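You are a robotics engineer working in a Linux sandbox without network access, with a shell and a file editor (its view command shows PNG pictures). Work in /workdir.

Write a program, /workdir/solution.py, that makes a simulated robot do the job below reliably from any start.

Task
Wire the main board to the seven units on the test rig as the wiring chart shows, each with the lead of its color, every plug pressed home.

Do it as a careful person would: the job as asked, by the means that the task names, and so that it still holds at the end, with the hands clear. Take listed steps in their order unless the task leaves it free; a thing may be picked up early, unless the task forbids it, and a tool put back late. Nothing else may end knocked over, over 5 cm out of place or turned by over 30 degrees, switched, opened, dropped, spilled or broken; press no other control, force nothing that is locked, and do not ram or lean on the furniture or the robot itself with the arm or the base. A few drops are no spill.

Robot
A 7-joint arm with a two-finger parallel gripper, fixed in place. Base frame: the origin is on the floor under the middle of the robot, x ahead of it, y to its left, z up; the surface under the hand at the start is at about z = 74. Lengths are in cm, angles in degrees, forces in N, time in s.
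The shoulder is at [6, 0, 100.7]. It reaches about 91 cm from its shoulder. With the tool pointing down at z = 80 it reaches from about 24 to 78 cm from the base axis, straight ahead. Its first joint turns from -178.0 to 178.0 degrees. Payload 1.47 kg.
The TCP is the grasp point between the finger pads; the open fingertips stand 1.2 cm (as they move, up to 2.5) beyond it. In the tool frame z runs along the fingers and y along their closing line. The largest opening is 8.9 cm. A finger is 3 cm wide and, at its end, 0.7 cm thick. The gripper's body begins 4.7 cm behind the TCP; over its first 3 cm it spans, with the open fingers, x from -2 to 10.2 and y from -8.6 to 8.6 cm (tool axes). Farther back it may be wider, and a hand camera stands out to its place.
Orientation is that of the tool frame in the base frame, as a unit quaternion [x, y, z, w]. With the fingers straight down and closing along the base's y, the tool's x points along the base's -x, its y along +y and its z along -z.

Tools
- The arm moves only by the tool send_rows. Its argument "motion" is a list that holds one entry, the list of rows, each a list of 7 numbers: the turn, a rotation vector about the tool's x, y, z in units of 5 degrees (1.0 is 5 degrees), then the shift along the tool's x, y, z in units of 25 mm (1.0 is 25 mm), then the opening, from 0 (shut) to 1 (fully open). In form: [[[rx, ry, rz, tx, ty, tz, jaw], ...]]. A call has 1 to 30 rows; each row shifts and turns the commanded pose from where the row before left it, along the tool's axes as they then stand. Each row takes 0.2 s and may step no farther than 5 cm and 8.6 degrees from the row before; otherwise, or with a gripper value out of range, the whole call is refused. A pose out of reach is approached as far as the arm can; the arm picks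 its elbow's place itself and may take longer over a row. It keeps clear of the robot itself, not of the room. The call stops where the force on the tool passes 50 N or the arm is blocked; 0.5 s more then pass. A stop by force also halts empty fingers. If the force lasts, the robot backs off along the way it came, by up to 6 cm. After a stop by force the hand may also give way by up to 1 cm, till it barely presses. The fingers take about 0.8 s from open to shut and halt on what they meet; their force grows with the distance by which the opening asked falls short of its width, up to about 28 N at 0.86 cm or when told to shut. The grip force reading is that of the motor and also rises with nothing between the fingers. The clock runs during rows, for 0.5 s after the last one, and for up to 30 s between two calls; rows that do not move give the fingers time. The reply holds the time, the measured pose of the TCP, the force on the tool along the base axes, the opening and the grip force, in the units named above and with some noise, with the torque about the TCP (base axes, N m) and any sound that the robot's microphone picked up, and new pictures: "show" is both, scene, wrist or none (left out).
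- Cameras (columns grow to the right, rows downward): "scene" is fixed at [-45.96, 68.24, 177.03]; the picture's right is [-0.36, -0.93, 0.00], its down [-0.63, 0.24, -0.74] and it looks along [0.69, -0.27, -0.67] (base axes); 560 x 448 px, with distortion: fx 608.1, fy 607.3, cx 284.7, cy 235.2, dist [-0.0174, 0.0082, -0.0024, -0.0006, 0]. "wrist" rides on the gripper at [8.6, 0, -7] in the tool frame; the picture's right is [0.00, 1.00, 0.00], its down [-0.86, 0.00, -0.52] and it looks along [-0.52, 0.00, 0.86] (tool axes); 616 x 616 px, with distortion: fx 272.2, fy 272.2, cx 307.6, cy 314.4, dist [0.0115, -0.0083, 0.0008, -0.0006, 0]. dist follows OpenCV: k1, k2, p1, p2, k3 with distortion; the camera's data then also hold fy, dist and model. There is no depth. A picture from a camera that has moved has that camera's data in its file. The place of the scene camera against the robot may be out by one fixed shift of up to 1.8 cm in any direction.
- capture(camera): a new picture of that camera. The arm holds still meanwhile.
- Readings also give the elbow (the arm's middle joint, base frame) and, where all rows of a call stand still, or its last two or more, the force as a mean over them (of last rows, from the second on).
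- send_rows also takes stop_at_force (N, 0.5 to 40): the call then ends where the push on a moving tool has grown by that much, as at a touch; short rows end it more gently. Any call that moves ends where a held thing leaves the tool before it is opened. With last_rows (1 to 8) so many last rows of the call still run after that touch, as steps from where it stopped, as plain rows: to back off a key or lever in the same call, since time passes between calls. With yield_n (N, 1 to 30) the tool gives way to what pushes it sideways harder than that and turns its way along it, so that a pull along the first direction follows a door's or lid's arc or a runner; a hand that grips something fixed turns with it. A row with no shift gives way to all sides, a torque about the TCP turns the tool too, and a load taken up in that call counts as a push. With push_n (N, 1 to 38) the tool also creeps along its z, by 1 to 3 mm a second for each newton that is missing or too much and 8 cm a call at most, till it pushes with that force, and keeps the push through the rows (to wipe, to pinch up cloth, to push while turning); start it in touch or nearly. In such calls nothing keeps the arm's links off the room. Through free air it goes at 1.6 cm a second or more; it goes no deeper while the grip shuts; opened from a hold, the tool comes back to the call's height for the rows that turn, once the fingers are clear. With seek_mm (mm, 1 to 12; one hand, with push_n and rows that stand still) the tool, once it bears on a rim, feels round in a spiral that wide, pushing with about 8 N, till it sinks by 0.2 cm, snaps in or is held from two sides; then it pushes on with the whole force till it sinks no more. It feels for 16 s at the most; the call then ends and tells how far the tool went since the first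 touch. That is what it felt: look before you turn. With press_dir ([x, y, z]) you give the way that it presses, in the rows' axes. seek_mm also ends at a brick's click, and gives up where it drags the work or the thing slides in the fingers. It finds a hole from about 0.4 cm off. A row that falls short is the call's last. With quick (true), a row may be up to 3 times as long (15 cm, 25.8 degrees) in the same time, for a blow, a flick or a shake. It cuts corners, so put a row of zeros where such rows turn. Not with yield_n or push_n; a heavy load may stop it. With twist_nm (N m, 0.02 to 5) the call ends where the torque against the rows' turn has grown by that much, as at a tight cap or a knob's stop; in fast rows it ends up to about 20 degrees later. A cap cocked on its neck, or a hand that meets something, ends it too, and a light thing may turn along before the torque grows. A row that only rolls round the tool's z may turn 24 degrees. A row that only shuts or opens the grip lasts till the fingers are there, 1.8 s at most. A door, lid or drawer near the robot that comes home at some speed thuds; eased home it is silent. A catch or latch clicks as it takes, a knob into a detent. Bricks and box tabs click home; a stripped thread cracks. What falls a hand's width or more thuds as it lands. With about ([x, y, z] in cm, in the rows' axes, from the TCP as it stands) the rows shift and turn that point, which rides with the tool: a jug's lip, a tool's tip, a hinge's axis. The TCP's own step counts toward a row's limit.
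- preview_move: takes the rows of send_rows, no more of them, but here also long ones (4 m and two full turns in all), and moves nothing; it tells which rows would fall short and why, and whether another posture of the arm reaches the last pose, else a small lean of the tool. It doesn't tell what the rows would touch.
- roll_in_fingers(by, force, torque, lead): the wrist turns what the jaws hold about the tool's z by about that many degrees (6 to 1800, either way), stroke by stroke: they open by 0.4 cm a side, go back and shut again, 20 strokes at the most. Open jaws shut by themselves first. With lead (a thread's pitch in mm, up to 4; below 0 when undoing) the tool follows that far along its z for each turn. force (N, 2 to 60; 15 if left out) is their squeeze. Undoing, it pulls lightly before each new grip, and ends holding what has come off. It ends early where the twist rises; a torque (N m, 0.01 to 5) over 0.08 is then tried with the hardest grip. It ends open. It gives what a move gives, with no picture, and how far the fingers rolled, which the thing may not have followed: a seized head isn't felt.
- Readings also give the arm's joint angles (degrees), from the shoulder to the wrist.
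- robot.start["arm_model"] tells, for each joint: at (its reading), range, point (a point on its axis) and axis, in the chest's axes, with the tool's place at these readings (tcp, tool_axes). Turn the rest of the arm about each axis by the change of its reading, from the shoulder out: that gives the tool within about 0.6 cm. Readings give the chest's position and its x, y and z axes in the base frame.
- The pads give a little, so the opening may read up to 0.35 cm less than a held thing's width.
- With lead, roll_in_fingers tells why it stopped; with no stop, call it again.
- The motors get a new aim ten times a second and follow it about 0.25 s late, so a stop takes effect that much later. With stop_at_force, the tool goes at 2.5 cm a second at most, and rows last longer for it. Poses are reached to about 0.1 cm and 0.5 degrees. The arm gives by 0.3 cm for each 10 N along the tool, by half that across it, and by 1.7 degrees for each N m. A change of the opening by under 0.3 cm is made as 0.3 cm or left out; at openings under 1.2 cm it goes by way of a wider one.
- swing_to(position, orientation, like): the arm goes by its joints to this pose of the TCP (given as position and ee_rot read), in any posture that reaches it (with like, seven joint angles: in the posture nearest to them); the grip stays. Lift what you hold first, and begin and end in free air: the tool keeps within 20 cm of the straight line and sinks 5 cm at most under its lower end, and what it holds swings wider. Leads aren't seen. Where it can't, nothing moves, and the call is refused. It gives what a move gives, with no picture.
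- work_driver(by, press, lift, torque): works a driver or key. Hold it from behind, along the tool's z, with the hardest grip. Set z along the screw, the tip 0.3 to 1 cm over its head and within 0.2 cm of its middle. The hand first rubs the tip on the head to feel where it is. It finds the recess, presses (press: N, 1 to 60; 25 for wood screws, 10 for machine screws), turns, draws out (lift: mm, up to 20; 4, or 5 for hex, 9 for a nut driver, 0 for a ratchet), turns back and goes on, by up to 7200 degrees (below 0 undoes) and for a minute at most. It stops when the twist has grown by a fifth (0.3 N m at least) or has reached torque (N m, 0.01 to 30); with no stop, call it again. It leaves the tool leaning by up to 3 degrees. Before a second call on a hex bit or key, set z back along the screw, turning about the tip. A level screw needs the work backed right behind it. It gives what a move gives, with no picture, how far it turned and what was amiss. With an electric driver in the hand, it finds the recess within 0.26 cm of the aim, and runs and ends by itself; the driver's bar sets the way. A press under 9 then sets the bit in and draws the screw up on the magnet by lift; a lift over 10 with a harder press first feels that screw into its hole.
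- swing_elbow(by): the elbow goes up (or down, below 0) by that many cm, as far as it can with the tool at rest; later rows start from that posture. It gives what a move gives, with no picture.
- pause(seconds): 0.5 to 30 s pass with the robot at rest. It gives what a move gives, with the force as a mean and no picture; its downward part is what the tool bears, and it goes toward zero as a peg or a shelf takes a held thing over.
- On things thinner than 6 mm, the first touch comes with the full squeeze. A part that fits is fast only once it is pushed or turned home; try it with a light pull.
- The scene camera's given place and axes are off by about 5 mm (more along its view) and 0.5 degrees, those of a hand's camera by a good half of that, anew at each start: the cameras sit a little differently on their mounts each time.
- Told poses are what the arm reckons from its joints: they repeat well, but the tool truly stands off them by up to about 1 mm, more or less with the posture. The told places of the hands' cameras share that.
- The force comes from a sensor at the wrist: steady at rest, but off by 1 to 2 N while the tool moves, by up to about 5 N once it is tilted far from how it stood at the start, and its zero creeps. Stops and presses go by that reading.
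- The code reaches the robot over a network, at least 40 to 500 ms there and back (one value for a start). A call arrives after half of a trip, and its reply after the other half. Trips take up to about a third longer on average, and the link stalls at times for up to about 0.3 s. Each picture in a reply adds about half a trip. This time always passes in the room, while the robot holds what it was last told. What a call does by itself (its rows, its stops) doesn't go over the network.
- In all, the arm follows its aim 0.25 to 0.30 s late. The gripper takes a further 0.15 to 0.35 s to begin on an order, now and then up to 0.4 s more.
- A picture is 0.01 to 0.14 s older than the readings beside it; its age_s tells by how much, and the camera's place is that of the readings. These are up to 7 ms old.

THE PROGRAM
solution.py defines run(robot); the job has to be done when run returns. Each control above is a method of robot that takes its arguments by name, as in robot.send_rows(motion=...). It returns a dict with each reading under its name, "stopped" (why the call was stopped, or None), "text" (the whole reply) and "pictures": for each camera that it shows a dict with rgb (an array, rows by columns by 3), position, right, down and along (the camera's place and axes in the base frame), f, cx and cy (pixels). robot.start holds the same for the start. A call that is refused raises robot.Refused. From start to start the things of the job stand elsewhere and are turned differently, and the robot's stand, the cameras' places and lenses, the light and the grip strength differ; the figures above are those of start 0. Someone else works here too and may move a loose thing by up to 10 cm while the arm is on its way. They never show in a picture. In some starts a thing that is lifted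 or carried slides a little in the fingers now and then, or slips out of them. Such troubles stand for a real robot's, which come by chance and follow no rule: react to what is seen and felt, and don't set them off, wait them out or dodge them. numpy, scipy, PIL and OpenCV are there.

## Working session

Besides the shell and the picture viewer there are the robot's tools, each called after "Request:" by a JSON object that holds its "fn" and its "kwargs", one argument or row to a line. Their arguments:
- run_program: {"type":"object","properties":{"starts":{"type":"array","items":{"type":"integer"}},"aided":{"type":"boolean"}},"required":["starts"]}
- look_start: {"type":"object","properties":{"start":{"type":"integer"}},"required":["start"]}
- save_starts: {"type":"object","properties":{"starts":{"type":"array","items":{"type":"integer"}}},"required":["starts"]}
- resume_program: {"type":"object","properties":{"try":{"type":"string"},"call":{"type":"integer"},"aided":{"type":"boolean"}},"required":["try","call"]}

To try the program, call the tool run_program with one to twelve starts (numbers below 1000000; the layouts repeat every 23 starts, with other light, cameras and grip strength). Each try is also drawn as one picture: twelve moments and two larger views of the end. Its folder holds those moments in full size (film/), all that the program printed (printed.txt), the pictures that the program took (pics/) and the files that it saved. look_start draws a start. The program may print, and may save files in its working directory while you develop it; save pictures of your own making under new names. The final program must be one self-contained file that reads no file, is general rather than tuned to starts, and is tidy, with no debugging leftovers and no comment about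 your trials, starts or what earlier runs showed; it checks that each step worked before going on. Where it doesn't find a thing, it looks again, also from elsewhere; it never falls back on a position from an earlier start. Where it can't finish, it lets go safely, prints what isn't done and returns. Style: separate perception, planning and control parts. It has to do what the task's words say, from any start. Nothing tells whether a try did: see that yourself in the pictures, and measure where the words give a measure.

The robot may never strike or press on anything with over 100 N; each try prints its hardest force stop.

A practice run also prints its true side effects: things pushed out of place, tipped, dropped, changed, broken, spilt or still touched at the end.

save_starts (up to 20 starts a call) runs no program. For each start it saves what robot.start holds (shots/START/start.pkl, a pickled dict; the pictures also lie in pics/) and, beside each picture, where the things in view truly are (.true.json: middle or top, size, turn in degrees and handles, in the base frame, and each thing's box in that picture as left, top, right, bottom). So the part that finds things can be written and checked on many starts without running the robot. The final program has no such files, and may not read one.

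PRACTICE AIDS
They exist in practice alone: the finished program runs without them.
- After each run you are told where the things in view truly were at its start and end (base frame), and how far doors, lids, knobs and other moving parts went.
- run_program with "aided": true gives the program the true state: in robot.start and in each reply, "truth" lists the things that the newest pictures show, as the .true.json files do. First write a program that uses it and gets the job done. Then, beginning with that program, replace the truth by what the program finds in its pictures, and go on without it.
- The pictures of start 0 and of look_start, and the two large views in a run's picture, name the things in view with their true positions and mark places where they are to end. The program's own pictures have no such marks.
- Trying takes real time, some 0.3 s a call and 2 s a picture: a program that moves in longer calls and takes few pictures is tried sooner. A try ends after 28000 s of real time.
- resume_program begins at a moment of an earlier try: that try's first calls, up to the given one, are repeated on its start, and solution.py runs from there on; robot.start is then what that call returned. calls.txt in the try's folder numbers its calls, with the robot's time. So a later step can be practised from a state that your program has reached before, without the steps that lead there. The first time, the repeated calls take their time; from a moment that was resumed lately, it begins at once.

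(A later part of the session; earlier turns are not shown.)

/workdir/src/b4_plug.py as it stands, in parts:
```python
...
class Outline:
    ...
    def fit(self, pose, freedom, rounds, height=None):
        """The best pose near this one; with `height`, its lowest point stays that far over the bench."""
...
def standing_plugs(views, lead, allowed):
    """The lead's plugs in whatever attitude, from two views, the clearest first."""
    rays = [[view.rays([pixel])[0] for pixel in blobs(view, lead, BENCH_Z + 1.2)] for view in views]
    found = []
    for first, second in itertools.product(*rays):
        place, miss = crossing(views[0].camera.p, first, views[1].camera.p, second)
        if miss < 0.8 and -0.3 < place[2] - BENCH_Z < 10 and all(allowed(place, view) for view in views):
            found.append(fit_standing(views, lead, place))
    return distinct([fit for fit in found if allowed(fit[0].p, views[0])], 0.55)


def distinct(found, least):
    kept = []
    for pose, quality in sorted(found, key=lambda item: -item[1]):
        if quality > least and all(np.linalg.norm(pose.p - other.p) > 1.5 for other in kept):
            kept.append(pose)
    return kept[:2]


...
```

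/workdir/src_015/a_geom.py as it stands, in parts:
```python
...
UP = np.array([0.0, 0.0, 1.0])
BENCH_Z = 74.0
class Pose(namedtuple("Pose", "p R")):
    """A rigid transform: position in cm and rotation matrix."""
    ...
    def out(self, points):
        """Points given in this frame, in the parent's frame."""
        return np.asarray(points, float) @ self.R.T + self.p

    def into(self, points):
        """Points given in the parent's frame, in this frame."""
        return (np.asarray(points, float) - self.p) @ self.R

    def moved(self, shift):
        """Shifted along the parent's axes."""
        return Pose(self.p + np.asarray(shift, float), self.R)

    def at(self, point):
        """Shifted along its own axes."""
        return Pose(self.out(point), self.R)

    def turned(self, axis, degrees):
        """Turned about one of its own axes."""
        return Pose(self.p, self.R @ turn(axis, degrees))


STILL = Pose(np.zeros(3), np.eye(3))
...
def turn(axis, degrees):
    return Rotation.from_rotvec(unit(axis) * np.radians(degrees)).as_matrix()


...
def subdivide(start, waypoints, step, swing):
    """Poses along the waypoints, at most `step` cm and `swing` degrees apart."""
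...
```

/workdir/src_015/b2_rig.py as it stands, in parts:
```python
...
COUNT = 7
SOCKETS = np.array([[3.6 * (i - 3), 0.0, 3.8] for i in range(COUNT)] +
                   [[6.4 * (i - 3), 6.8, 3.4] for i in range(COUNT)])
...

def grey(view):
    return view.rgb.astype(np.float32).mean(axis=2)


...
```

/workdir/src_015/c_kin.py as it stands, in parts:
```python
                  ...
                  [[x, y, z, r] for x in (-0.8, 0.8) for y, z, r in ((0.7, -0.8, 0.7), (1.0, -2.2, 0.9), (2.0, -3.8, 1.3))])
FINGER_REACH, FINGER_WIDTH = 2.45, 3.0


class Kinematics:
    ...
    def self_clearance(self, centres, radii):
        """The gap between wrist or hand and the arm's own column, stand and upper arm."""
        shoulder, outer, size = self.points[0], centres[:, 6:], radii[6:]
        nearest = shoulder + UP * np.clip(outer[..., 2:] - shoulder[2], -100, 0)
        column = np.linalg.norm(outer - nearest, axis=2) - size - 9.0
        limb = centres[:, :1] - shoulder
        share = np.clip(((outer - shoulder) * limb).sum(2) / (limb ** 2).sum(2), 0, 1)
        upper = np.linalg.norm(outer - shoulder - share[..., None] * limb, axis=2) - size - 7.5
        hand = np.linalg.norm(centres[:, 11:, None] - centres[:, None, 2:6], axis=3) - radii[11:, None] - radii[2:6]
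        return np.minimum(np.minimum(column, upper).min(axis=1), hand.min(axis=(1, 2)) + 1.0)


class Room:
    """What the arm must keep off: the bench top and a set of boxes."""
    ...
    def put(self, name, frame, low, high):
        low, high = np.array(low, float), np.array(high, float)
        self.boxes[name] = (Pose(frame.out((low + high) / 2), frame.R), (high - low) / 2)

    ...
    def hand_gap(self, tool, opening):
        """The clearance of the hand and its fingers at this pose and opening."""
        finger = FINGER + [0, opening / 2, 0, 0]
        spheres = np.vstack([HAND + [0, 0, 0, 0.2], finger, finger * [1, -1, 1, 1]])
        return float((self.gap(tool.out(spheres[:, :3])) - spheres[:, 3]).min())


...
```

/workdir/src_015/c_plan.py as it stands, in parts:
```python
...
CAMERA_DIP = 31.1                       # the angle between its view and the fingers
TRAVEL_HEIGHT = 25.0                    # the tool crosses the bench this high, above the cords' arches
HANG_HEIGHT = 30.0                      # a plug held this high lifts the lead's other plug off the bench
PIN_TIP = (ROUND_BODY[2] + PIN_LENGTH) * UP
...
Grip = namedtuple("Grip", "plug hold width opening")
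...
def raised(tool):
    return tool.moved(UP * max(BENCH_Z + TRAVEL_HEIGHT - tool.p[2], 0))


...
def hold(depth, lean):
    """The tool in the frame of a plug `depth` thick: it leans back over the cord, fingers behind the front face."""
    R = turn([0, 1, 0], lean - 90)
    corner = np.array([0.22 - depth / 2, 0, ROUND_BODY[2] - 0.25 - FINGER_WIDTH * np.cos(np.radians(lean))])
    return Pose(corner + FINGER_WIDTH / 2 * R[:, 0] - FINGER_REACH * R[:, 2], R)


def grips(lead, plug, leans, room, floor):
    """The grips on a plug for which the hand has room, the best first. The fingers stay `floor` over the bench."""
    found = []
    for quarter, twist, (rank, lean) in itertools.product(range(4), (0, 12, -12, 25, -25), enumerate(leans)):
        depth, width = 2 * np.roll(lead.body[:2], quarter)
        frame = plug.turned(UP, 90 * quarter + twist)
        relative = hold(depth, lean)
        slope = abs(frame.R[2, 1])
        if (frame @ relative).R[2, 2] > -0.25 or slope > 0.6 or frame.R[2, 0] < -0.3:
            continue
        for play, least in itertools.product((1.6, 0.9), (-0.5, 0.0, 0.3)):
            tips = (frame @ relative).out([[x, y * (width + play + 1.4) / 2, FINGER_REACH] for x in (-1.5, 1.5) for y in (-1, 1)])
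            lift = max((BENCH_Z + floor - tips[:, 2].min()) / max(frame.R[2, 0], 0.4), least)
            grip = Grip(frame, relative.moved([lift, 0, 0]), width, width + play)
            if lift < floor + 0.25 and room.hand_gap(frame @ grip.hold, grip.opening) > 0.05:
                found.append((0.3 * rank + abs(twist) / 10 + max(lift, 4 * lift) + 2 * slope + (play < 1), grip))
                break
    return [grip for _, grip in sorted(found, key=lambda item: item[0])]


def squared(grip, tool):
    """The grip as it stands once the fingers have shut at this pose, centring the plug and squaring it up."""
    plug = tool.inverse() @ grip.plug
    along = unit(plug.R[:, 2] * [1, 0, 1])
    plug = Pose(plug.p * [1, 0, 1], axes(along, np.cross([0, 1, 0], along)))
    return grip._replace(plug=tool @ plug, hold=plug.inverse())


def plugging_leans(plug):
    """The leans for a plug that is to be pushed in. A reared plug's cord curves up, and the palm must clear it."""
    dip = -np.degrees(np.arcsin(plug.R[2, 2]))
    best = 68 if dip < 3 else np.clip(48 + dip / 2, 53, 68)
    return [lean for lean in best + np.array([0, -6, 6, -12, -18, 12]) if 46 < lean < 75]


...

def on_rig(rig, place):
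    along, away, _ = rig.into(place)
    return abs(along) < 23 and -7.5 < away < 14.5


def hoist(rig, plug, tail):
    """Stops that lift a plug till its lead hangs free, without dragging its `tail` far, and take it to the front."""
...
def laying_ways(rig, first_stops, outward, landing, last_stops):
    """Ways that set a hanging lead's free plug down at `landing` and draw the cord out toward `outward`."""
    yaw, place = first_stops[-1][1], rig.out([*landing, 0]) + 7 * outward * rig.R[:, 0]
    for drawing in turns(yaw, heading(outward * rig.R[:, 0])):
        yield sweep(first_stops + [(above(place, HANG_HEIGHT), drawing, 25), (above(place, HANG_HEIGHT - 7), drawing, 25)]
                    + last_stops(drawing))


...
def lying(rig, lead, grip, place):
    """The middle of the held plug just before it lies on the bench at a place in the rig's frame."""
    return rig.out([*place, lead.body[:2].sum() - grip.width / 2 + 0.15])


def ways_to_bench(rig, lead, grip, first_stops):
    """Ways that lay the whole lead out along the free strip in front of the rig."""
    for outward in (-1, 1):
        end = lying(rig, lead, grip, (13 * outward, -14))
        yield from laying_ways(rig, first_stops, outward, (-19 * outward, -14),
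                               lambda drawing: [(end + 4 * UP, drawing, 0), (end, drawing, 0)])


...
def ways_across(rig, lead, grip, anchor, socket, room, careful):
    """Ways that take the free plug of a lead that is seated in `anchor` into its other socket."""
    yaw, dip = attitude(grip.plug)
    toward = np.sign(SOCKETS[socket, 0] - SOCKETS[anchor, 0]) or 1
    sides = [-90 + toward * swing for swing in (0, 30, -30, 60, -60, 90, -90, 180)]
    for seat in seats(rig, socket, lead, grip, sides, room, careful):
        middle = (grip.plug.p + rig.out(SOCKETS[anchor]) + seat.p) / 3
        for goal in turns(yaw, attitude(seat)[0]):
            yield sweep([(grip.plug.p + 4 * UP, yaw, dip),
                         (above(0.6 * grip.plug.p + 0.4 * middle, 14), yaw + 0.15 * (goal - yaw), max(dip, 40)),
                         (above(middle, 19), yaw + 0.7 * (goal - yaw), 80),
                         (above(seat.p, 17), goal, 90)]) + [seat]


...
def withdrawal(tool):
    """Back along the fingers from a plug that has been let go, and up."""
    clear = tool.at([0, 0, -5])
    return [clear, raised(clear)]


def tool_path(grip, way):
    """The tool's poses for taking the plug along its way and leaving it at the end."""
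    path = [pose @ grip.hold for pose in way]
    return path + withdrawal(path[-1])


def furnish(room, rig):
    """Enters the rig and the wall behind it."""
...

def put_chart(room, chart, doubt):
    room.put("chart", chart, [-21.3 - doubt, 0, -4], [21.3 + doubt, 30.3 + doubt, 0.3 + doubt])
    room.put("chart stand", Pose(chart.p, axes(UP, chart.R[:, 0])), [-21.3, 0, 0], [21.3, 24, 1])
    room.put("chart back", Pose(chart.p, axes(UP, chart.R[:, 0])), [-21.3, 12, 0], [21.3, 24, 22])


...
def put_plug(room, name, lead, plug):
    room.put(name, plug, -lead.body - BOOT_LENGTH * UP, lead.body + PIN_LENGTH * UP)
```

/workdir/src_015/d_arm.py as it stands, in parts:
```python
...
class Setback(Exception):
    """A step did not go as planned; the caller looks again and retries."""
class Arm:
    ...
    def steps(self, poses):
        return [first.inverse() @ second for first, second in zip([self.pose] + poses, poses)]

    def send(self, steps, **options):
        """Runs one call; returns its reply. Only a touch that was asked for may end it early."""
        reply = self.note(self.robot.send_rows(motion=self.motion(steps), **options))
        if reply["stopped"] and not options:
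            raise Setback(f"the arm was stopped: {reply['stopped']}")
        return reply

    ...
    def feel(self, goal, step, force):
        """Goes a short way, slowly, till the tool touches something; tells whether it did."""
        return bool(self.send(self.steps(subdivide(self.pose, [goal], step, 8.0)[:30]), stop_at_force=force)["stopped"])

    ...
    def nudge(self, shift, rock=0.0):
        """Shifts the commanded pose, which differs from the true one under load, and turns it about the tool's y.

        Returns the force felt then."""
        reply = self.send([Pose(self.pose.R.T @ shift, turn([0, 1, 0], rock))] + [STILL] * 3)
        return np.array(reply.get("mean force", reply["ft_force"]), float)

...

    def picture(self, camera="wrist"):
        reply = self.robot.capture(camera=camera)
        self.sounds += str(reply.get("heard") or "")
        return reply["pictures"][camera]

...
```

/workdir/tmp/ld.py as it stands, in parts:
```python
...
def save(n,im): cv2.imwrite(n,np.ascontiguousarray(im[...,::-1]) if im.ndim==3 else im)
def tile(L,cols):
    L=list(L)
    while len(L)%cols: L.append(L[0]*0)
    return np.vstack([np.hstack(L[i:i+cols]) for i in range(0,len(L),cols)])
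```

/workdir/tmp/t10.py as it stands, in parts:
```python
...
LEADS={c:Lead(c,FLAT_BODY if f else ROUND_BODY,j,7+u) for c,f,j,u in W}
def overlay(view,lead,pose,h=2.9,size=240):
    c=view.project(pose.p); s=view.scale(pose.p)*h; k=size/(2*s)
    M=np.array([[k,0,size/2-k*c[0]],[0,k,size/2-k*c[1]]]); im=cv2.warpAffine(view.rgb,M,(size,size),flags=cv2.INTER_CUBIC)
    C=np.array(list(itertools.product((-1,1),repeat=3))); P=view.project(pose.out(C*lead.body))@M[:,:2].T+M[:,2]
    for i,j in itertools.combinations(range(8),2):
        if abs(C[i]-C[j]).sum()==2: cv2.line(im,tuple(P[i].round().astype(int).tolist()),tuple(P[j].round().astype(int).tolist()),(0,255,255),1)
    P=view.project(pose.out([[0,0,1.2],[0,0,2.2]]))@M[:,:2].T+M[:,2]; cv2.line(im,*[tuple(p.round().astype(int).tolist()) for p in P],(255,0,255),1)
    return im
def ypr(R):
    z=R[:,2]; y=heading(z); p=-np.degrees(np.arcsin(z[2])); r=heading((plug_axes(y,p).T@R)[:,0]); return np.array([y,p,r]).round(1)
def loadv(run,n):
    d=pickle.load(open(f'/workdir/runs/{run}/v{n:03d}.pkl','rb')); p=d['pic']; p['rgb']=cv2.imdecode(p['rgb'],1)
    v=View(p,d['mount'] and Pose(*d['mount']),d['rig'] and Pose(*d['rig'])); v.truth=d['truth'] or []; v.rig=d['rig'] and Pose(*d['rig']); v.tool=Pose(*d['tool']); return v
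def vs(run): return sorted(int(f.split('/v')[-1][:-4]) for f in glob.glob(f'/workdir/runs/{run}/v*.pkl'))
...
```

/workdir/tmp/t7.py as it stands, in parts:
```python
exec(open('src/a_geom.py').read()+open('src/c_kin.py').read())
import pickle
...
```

View /workdir/tmp/o.png

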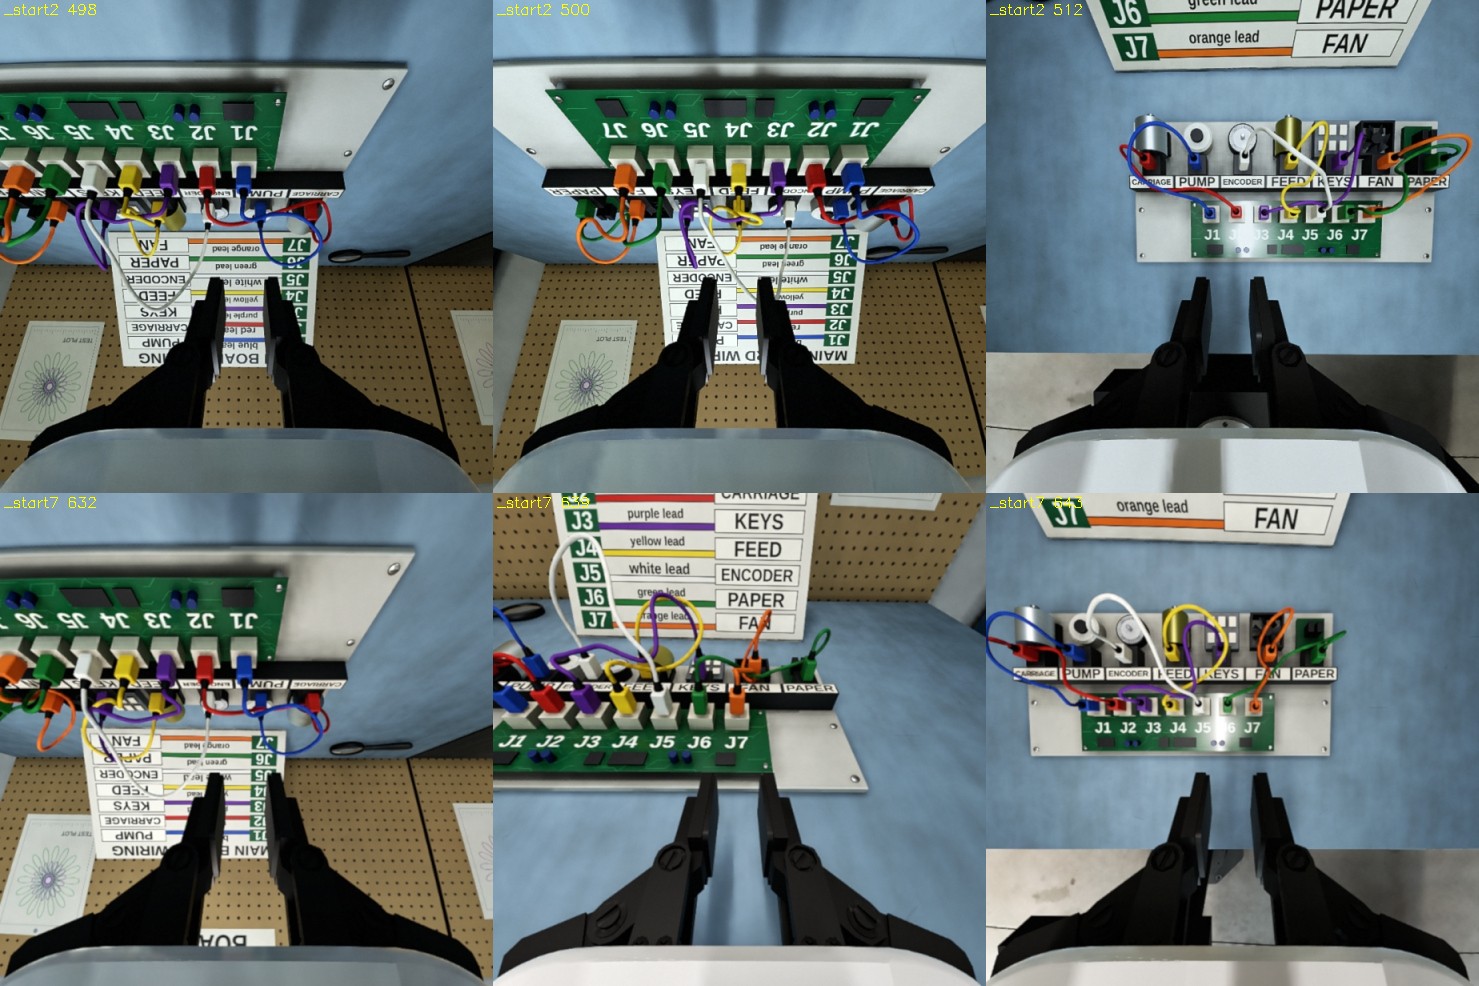

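```bash
cd /workdir && cp -r src src_018 && python - <<'E'
import re
def sub(f,a,b):
    s=open(f).read(); assert s.count(a)==1,(f,a,s.count(a)); open(f,'w').write(s.replace(a,b))
# mast
sub('src/c_kin.py','FINGER_REACH, FINGER_WIDTH = 2.45, 3.0\n','FINGER_REACH, FINGER_WIDTH = 2.45, 3.0\nMAST = np.array([-8.0, 21.5])       # where a post rises from the robot\'s stand\n')
sub('src/c_kin.py','''"""The gap between wrist or hand and the arm's own column, stand and upper arm."""''','''"""The gap between the arm's outer parts and its own column, stand and upper arm."""''')
sub('src/c_kin.py','''        return np.minimum(np.minimum(column, upper).min(axis=1), hand.min(axis=(1, 2)) + 1.0)''',
'''        mast = np.linalg.norm(centres[..., :2] - MAST, axis=2) - radii - 4.5
        return np.minimum.reduce([np.minimum(column, upper).min(axis=1), mast.min(axis=1), hand.min(axis=(1, 2)) + 1.0])''')
# on_rig to perception
sub('src/c_plan.py','''def on_rig(rig, place):
    along, away, _ = rig.into(place)
    return abs(along) < 23 and -7.5 < away < 14.5


''','')
sub('src/b2_rig.py','''def grey(view):''','''def on_rig(rig, place):
    along, away, _ = rig.into(place)
    return abs(along) < 23 and -7.5 < away < 14.5


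def grey(view):''')
sub('src/b4_plug.py','''    """The lead's plugs in whatever attitude, from two views, the clearest first."""''',
'''    """The lead's plugs in whatever attitude, from two views, the clearest first.

    Parts of the rig can look much like a plug, so one that lies there has to show more clearly."""''')
sub('src/b4_plug.py','''    return distinct([fit for fit in found if allowed(fit[0].p, views[0])], 0.55)''',
'''    return distinct([(pose, quality - 0.17 * on_rig(views[0].rig, pose.p))
                     for pose, quality in found if allowed(pose.p, views[0])], 0.55)''')
# withdrawal
sub('src/c_plan.py','''    """Back along the fingers from a plug that has been let go, and up."""
    clear = tool.at([0, 0, -5])''','''    """Back along the fingers from a plug that has been let go, till they are out of the cords, and up."""
    clear = tool.at([0, 0, -np.clip((BENCH_Z + CORD_HEIGHT - tool.p[2]) / max(-tool.R[2, 2], 0.1), 0.3, 15)])''')
sub('src/c_plan.py','''TRAVEL_HEIGHT = 25.0                    # the tool crosses the bench this high, above the cords' arches
''','''CORD_HEIGHT = 19.0                      # from this height on the fingers are clear of the cords' arches
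TRAVEL_HEIGHT = 25.0                    # the tool crosses the bench this high
''')
sub('src/c_plan.py','''    return path + withdrawal(path[-1])''','''    return path + (withdrawal(path[-1]) if way[-1].R[2, 2] < -0.9 else [raised(path[-1])])''')
sub('src/c_plan.py','''    """Ways that take the free plug of a lead that is seated in `anchor` into its other socket."""''',
'''    """Ways that take the free plug of a lead that is seated in `anchor` into its other socket.

    A careful hand does not lean back toward the anchor, which would loop the cord round it."""''')
sub('src/c_plan.py','''for swing in (0, 30, -30, 60, -60, 90, -90, 180)]''','''for swing in (0, 30, -30, 60, 90) + (() if careful else (-60, -90, 180))]''')
sub('src/c_plan.py','''        end = lying(rig, lead, grip, (13 * outward, -14))
        yield from laying_ways(rig, first_stops, outward, (-19 * outward, -14),''','''        end = lying(rig, lead, grip, (13 * outward, -13.5))
        yield from laying_ways(rig, first_stops, outward, (-19 * outward, -12),''')
sub('src/c_plan.py','''def put_chart(room, chart, doubt):''','''def in_detail(room, rig):
    """The room with the rig's parts entered one by one, for fingers that reach in among them."""
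    parts = Room({name: box for name, box in room.boxes.items() if name not in ("board sockets", "units", "motors")})
    parts.put("board", rig, [-14.1, -6.4, 0], [14.1, 2.3, 1.85])
    parts.put("labels", rig, [-22.4, 3.5, 0], [22.4, 5.4, 3.45])
    for along in (-6.2, 6.2):
        parts.put(("capacitors", along), rig, [along - 1.1, -5.4, 0], [along + 1.1, -4.4, 2.9])
    for socket, place in enumerate(SOCKETS):
        top = rig.at(place)
        parts.put(("socket", socket), top, [-1.3, -1.3, -3], [1.3, 1.3, 0])
        if socket >= COUNT:
            parts.put(("unit", socket), top, [-2.1, 1.8, -3], [2.1, 6.2, 0])
        if socket in room.boxes:
            parts.put(("cord", socket), top, [-0.9, -0.9, 3.3], [0.9, 0.9, 5.1])
    return parts


def put_chart(room, chart, doubt):''')
# feel
sub('src/d_arm.py','''        """Goes a short way, slowly, till the tool touches something; tells whether it did."""
        return bool(self.send(self.steps(subdivide(self.pose, [goal], step, 8.0)[:30]), stop_at_force=force)["stopped"])''',
'''        """Goes slowly toward a pose till the tool touches something; tells whether it did."""
        poses = subdivide(self.pose, [goal], step, 4.0)
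        return any(self.send(self.steps(poses[first:first + 30]), stop_at_force=force)["stopped"]
                   for first in range(0, len(poses), 30))''')
sub('src/d_arm.py','''    def picture(self, camera="wrist"):''','''    def clasp(self, width):
        """Shuts the fingers little by little on something that is fixed, while the hand gives way to it."""
        rest = self.nudge(np.zeros(3))
        for self.opening in (*np.arange(self.width - 0.35, width - 0.7, -0.35), 0):
            reply = self.send([STILL] * 4, yield_n=3)
            if reply["stopped"] or np.linalg.norm(reply["ft_force"] - rest) > 15:
                raise Setback("something is in the way of the fingers")

    def picture(self, camera="wrist"):''')
E
cat tmp/t41.py; cat tmp/ld.py
```

```text
exec(open('/workdir/tmp/t10.py').read())
import sys
L=[]
for a in sys.argv[1:]:
    run,n,c=a.split(':'); n=int(n); V=vs(run); i=V.index(n); views=[loadv(run,k) for k in V[i-1:i+1]]; lead=LEADS[c]; rig=views[0].rig
    rays=[[v.rays([p])[0] for p in blobs(v,lead,BENCH_Z+1.2)] for v in views]
    print(a,V[i-1:i+1],[np.round(blobs(v,lead,BENCH_Z+1.2)).tolist() for v in views])
    for f,s in itertools.product(*rays):
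        place,miss=crossing(views[0].camera.p,f,views[1].camera.p,s)
        if miss<0.8 and -0.3<place[2]-74<10 and rig.into(place)[1]<14:
            P,q=fit_standing(views,lead,place); print('  ',rig.into(place),round(miss,2),rig.into(P.p),ypr(rig.R.T@P.R),round(q,2))
            L+=[overlay(v,lead,P,size=200) for v in views]+[layer_ov(v,lead,P,size=200) for v in views]
    print([rig.into(t['centre']) for t in views[1].truth if t['name']==c+' plug'])
if L: save('tmp/a.png',tile(L,8))
import glob,pickle,json,time
for _f in sorted(glob.glob('/workdir/src/[abc]*.py')): exec(open(_f).read())
np.set_printoptions(precision=2,suppress=True,linewidth=200)
def reps(run,pat='*'): return [pickle.load(open(f,'rb')) for f in sorted(glob.glob(f'/workdir/runs/{run}/rep_{pat}.pkl'))]
def save(n,im): cv2.imwrite(n,np.ascontiguousarray(im[...,::-1]) if im.ndim==3 else im)
def tile(L,cols):
    L=list(L)
    while len(L)%cols: L.append(L[0]*0)
    return np.vstack([np.hstack(L[i:i+cols]) for i in range(0,len(L),cols)])
```

```bash
cd /workdir && python - <<'E'
def sub(f,a,b):
    s=open(f).read(); assert s.count(a)==1,(f,a,s.count(a)); open(f,'w').write(s.replace(a,b))
s=open('src/c_plan.py').read()
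i=s.index('def grips('); j=s.index('def squared(')
s=s[:i]+'''def grips(lead, plug, leans, room, floor, backs=(0,)):
    """The grips on a plug for which the hand has room, the best first.

    The fingers stay `floor` over the bench, and are set back toward the cord by each of `backs` in turn."""
    found = []
    for back, quarter, twist, (rank, lean) in itertools.product(backs, range(4), (0, 12, -12, 25, -25), enumerate(leans)):
        depth, width = 2 * np.roll(lead.body[:2], quarter)
        frame = plug.turned(UP, 90 * quarter + twist)
        relative = hold(depth, lean).moved(-back * UP)
        slope = abs(frame.R[2, 1])
        if (frame @ relative).R[2, 2] > -0.25 or slope > 0.6 or frame.R[2, 0] < -0.3:
            continue
        for play, least in itertools.product((1.6, 0.9, 0.5), (-0.5, 0.0, 0.3)):
            tips = (frame @ relative).out([[x, y * (width + play + 1.4) / 2, FINGER_REACH] for x in (-1.5, 1.5) for y in (-1, 1)])
            lift = max((BENCH_Z + floor - tips[:, 2].min()) / max(frame.R[2, 0], 0.4), least)
            grip = Grip(frame, relative.moved([lift, 0, 0]), width, width + play)
            if lift < floor + 0.25 and room.hand_gap(frame @ grip.hold, grip.opening) > 0.05:
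                found.append((0.3 * rank + abs(twist) / 10 + max(lift, 4 * lift) + 2 * slope + 1.6 - play + back, grip))
                break
    return [grip for _, grip in sorted(found, key=lambda item: item[0])]


'''+s[j:]
open('src/c_plan.py','w').write(s)
E
cat > tmp/t60.py <<'E'
exec(open('/workdir/tmp/t10.py').read())
import sys
L=[]
for a in sys.argv[1:]:
    run,n,c=a.split(':'); n=int(n); V=vs(run); i=V.index(n); views=[loadv(run,k) for k in V[i-1:i+1]]; lead=LEADS[c]; rig=views[0].rig
    d=pickle.load(open(f'/workdir/runs/{run}/v{n:03d}.pkl','rb'))
    room=Room(); furnish(room,rig)
    for k,v in d['seated'].items(): put_plug(room,k,[l for l in LEADS.values() if k in (l.board,l.unit)][0],Pose(*v))
    fine=in_detail(room,rig)
    anchor=Pose(*d['seated'][lead.board]).p
    P=standing_plugs(views,lead,lambda p,v:rig.into(p)[1]<14.5 and np.linalg.norm(p-anchor)>2.5)
    print(a,[(rig.into(p.p),ypr(rig.R.T@p.R)) for p in P])
    p=P[0]
    for name,leans,backs in (('plug',plugging_leans(p),(0,)),('plug.6',plugging_leans(p),(.6,)),('carry',(20,0,40,60),(0,)),('carry.7',(20,0,40,60),(.7,)),('carry1.3',(20,0,40,60,80),(1.3,))):
        t=time.time(); G=grips(lead,p,leans,fine,0.17,backs)
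        print('  ',name,len(G),round(time.time()-t,1),[(round(np.degrees(np.arctan2(g.hold.R[2,2],-g.hold.R[0,2]))),g.width,round(g.opening-g.width,1),round(g.hold.out([-1.5,0,FINGER_REACH])[0],2)) for g in G[:4]])
    L+=[overlay(v,lead,p,h=7,size=360) for v in views]
save('tmp/a.png',tile(L,4))
E
python tmp/t60.py 015_start0:245:purple 015_start1:222:yellow 015_start1:794:yellow 015_start8:1252:purple 015_start8:293:purple 2>&1 | sed 's/np.float64//g'
```

```text
015_start0:245:purple [(array([9.91, 7.35, 3.02]), array([121.1,  16.9,  24.2]))]
   plug 0 0.1 []
   plug.6 0 0.1 []
   carry 0 0.1 []
   carry.7 2 0.1 [(20, (1.8), (1.6), (-0.08)), (40, (1.8), (1.6), (-0.08))]
   carry1.3 4 0.1 [(20, (1.8), (1.6), (-0.38)), (20, (1.8), (0.9), (-0.08)), (40, (1.8), (1.6), (-0.08)), (60, (1.8), (1.6), (-0.08))]
015_start1:222:yellow [(array([7.92, 2.4 , 4.36]), array([-51.4,  -7.7, -24.9]))]
   plug 0 0.1 []
   plug.6 0 0.1 []
   carry 3 0.1 [(20, (1.4), (1.6), (-0.18)), (0, (1.4), (0.9), (-0.18)), (0, (1.4), (1.6), (-0.18))]
   carry.7 1 0.1 [(0, (1.4), (0.5), (-0.18))]
   carry1.3 0 0.1 []
015_start1:794:yellow [(array([8.72, 2.58, 2.98]), array([174.5,  10.6,  79.3]))]
   plug 0 0.1 []
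   plug.6 0 0.1 []
   carry 0 0.1 []
   carry.7 0 0.1 []
   carry1.3 0 0.1 []
015_start8:1252:purple [(array([-3.59,  8.15,  2.15]), array([-134.6,   28.2,  100.1]))]
   plug 0 0.2 []
   plug.6 0 0.2 []
   carry 0 0.1 []
   carry.7 0 0.1 []
   carry1.3 0 0.2 []
015_start8:293:purple [(array([10.09,  7.27,  2.62]), array([122. ,  17.9,  17.5]))]
   plug 0 0.1 []
   plug.6 0 0.1 []
   carry 0 0.1 []
   carry.7 0 0.1 []
   carry1.3 0 0.1 []
```

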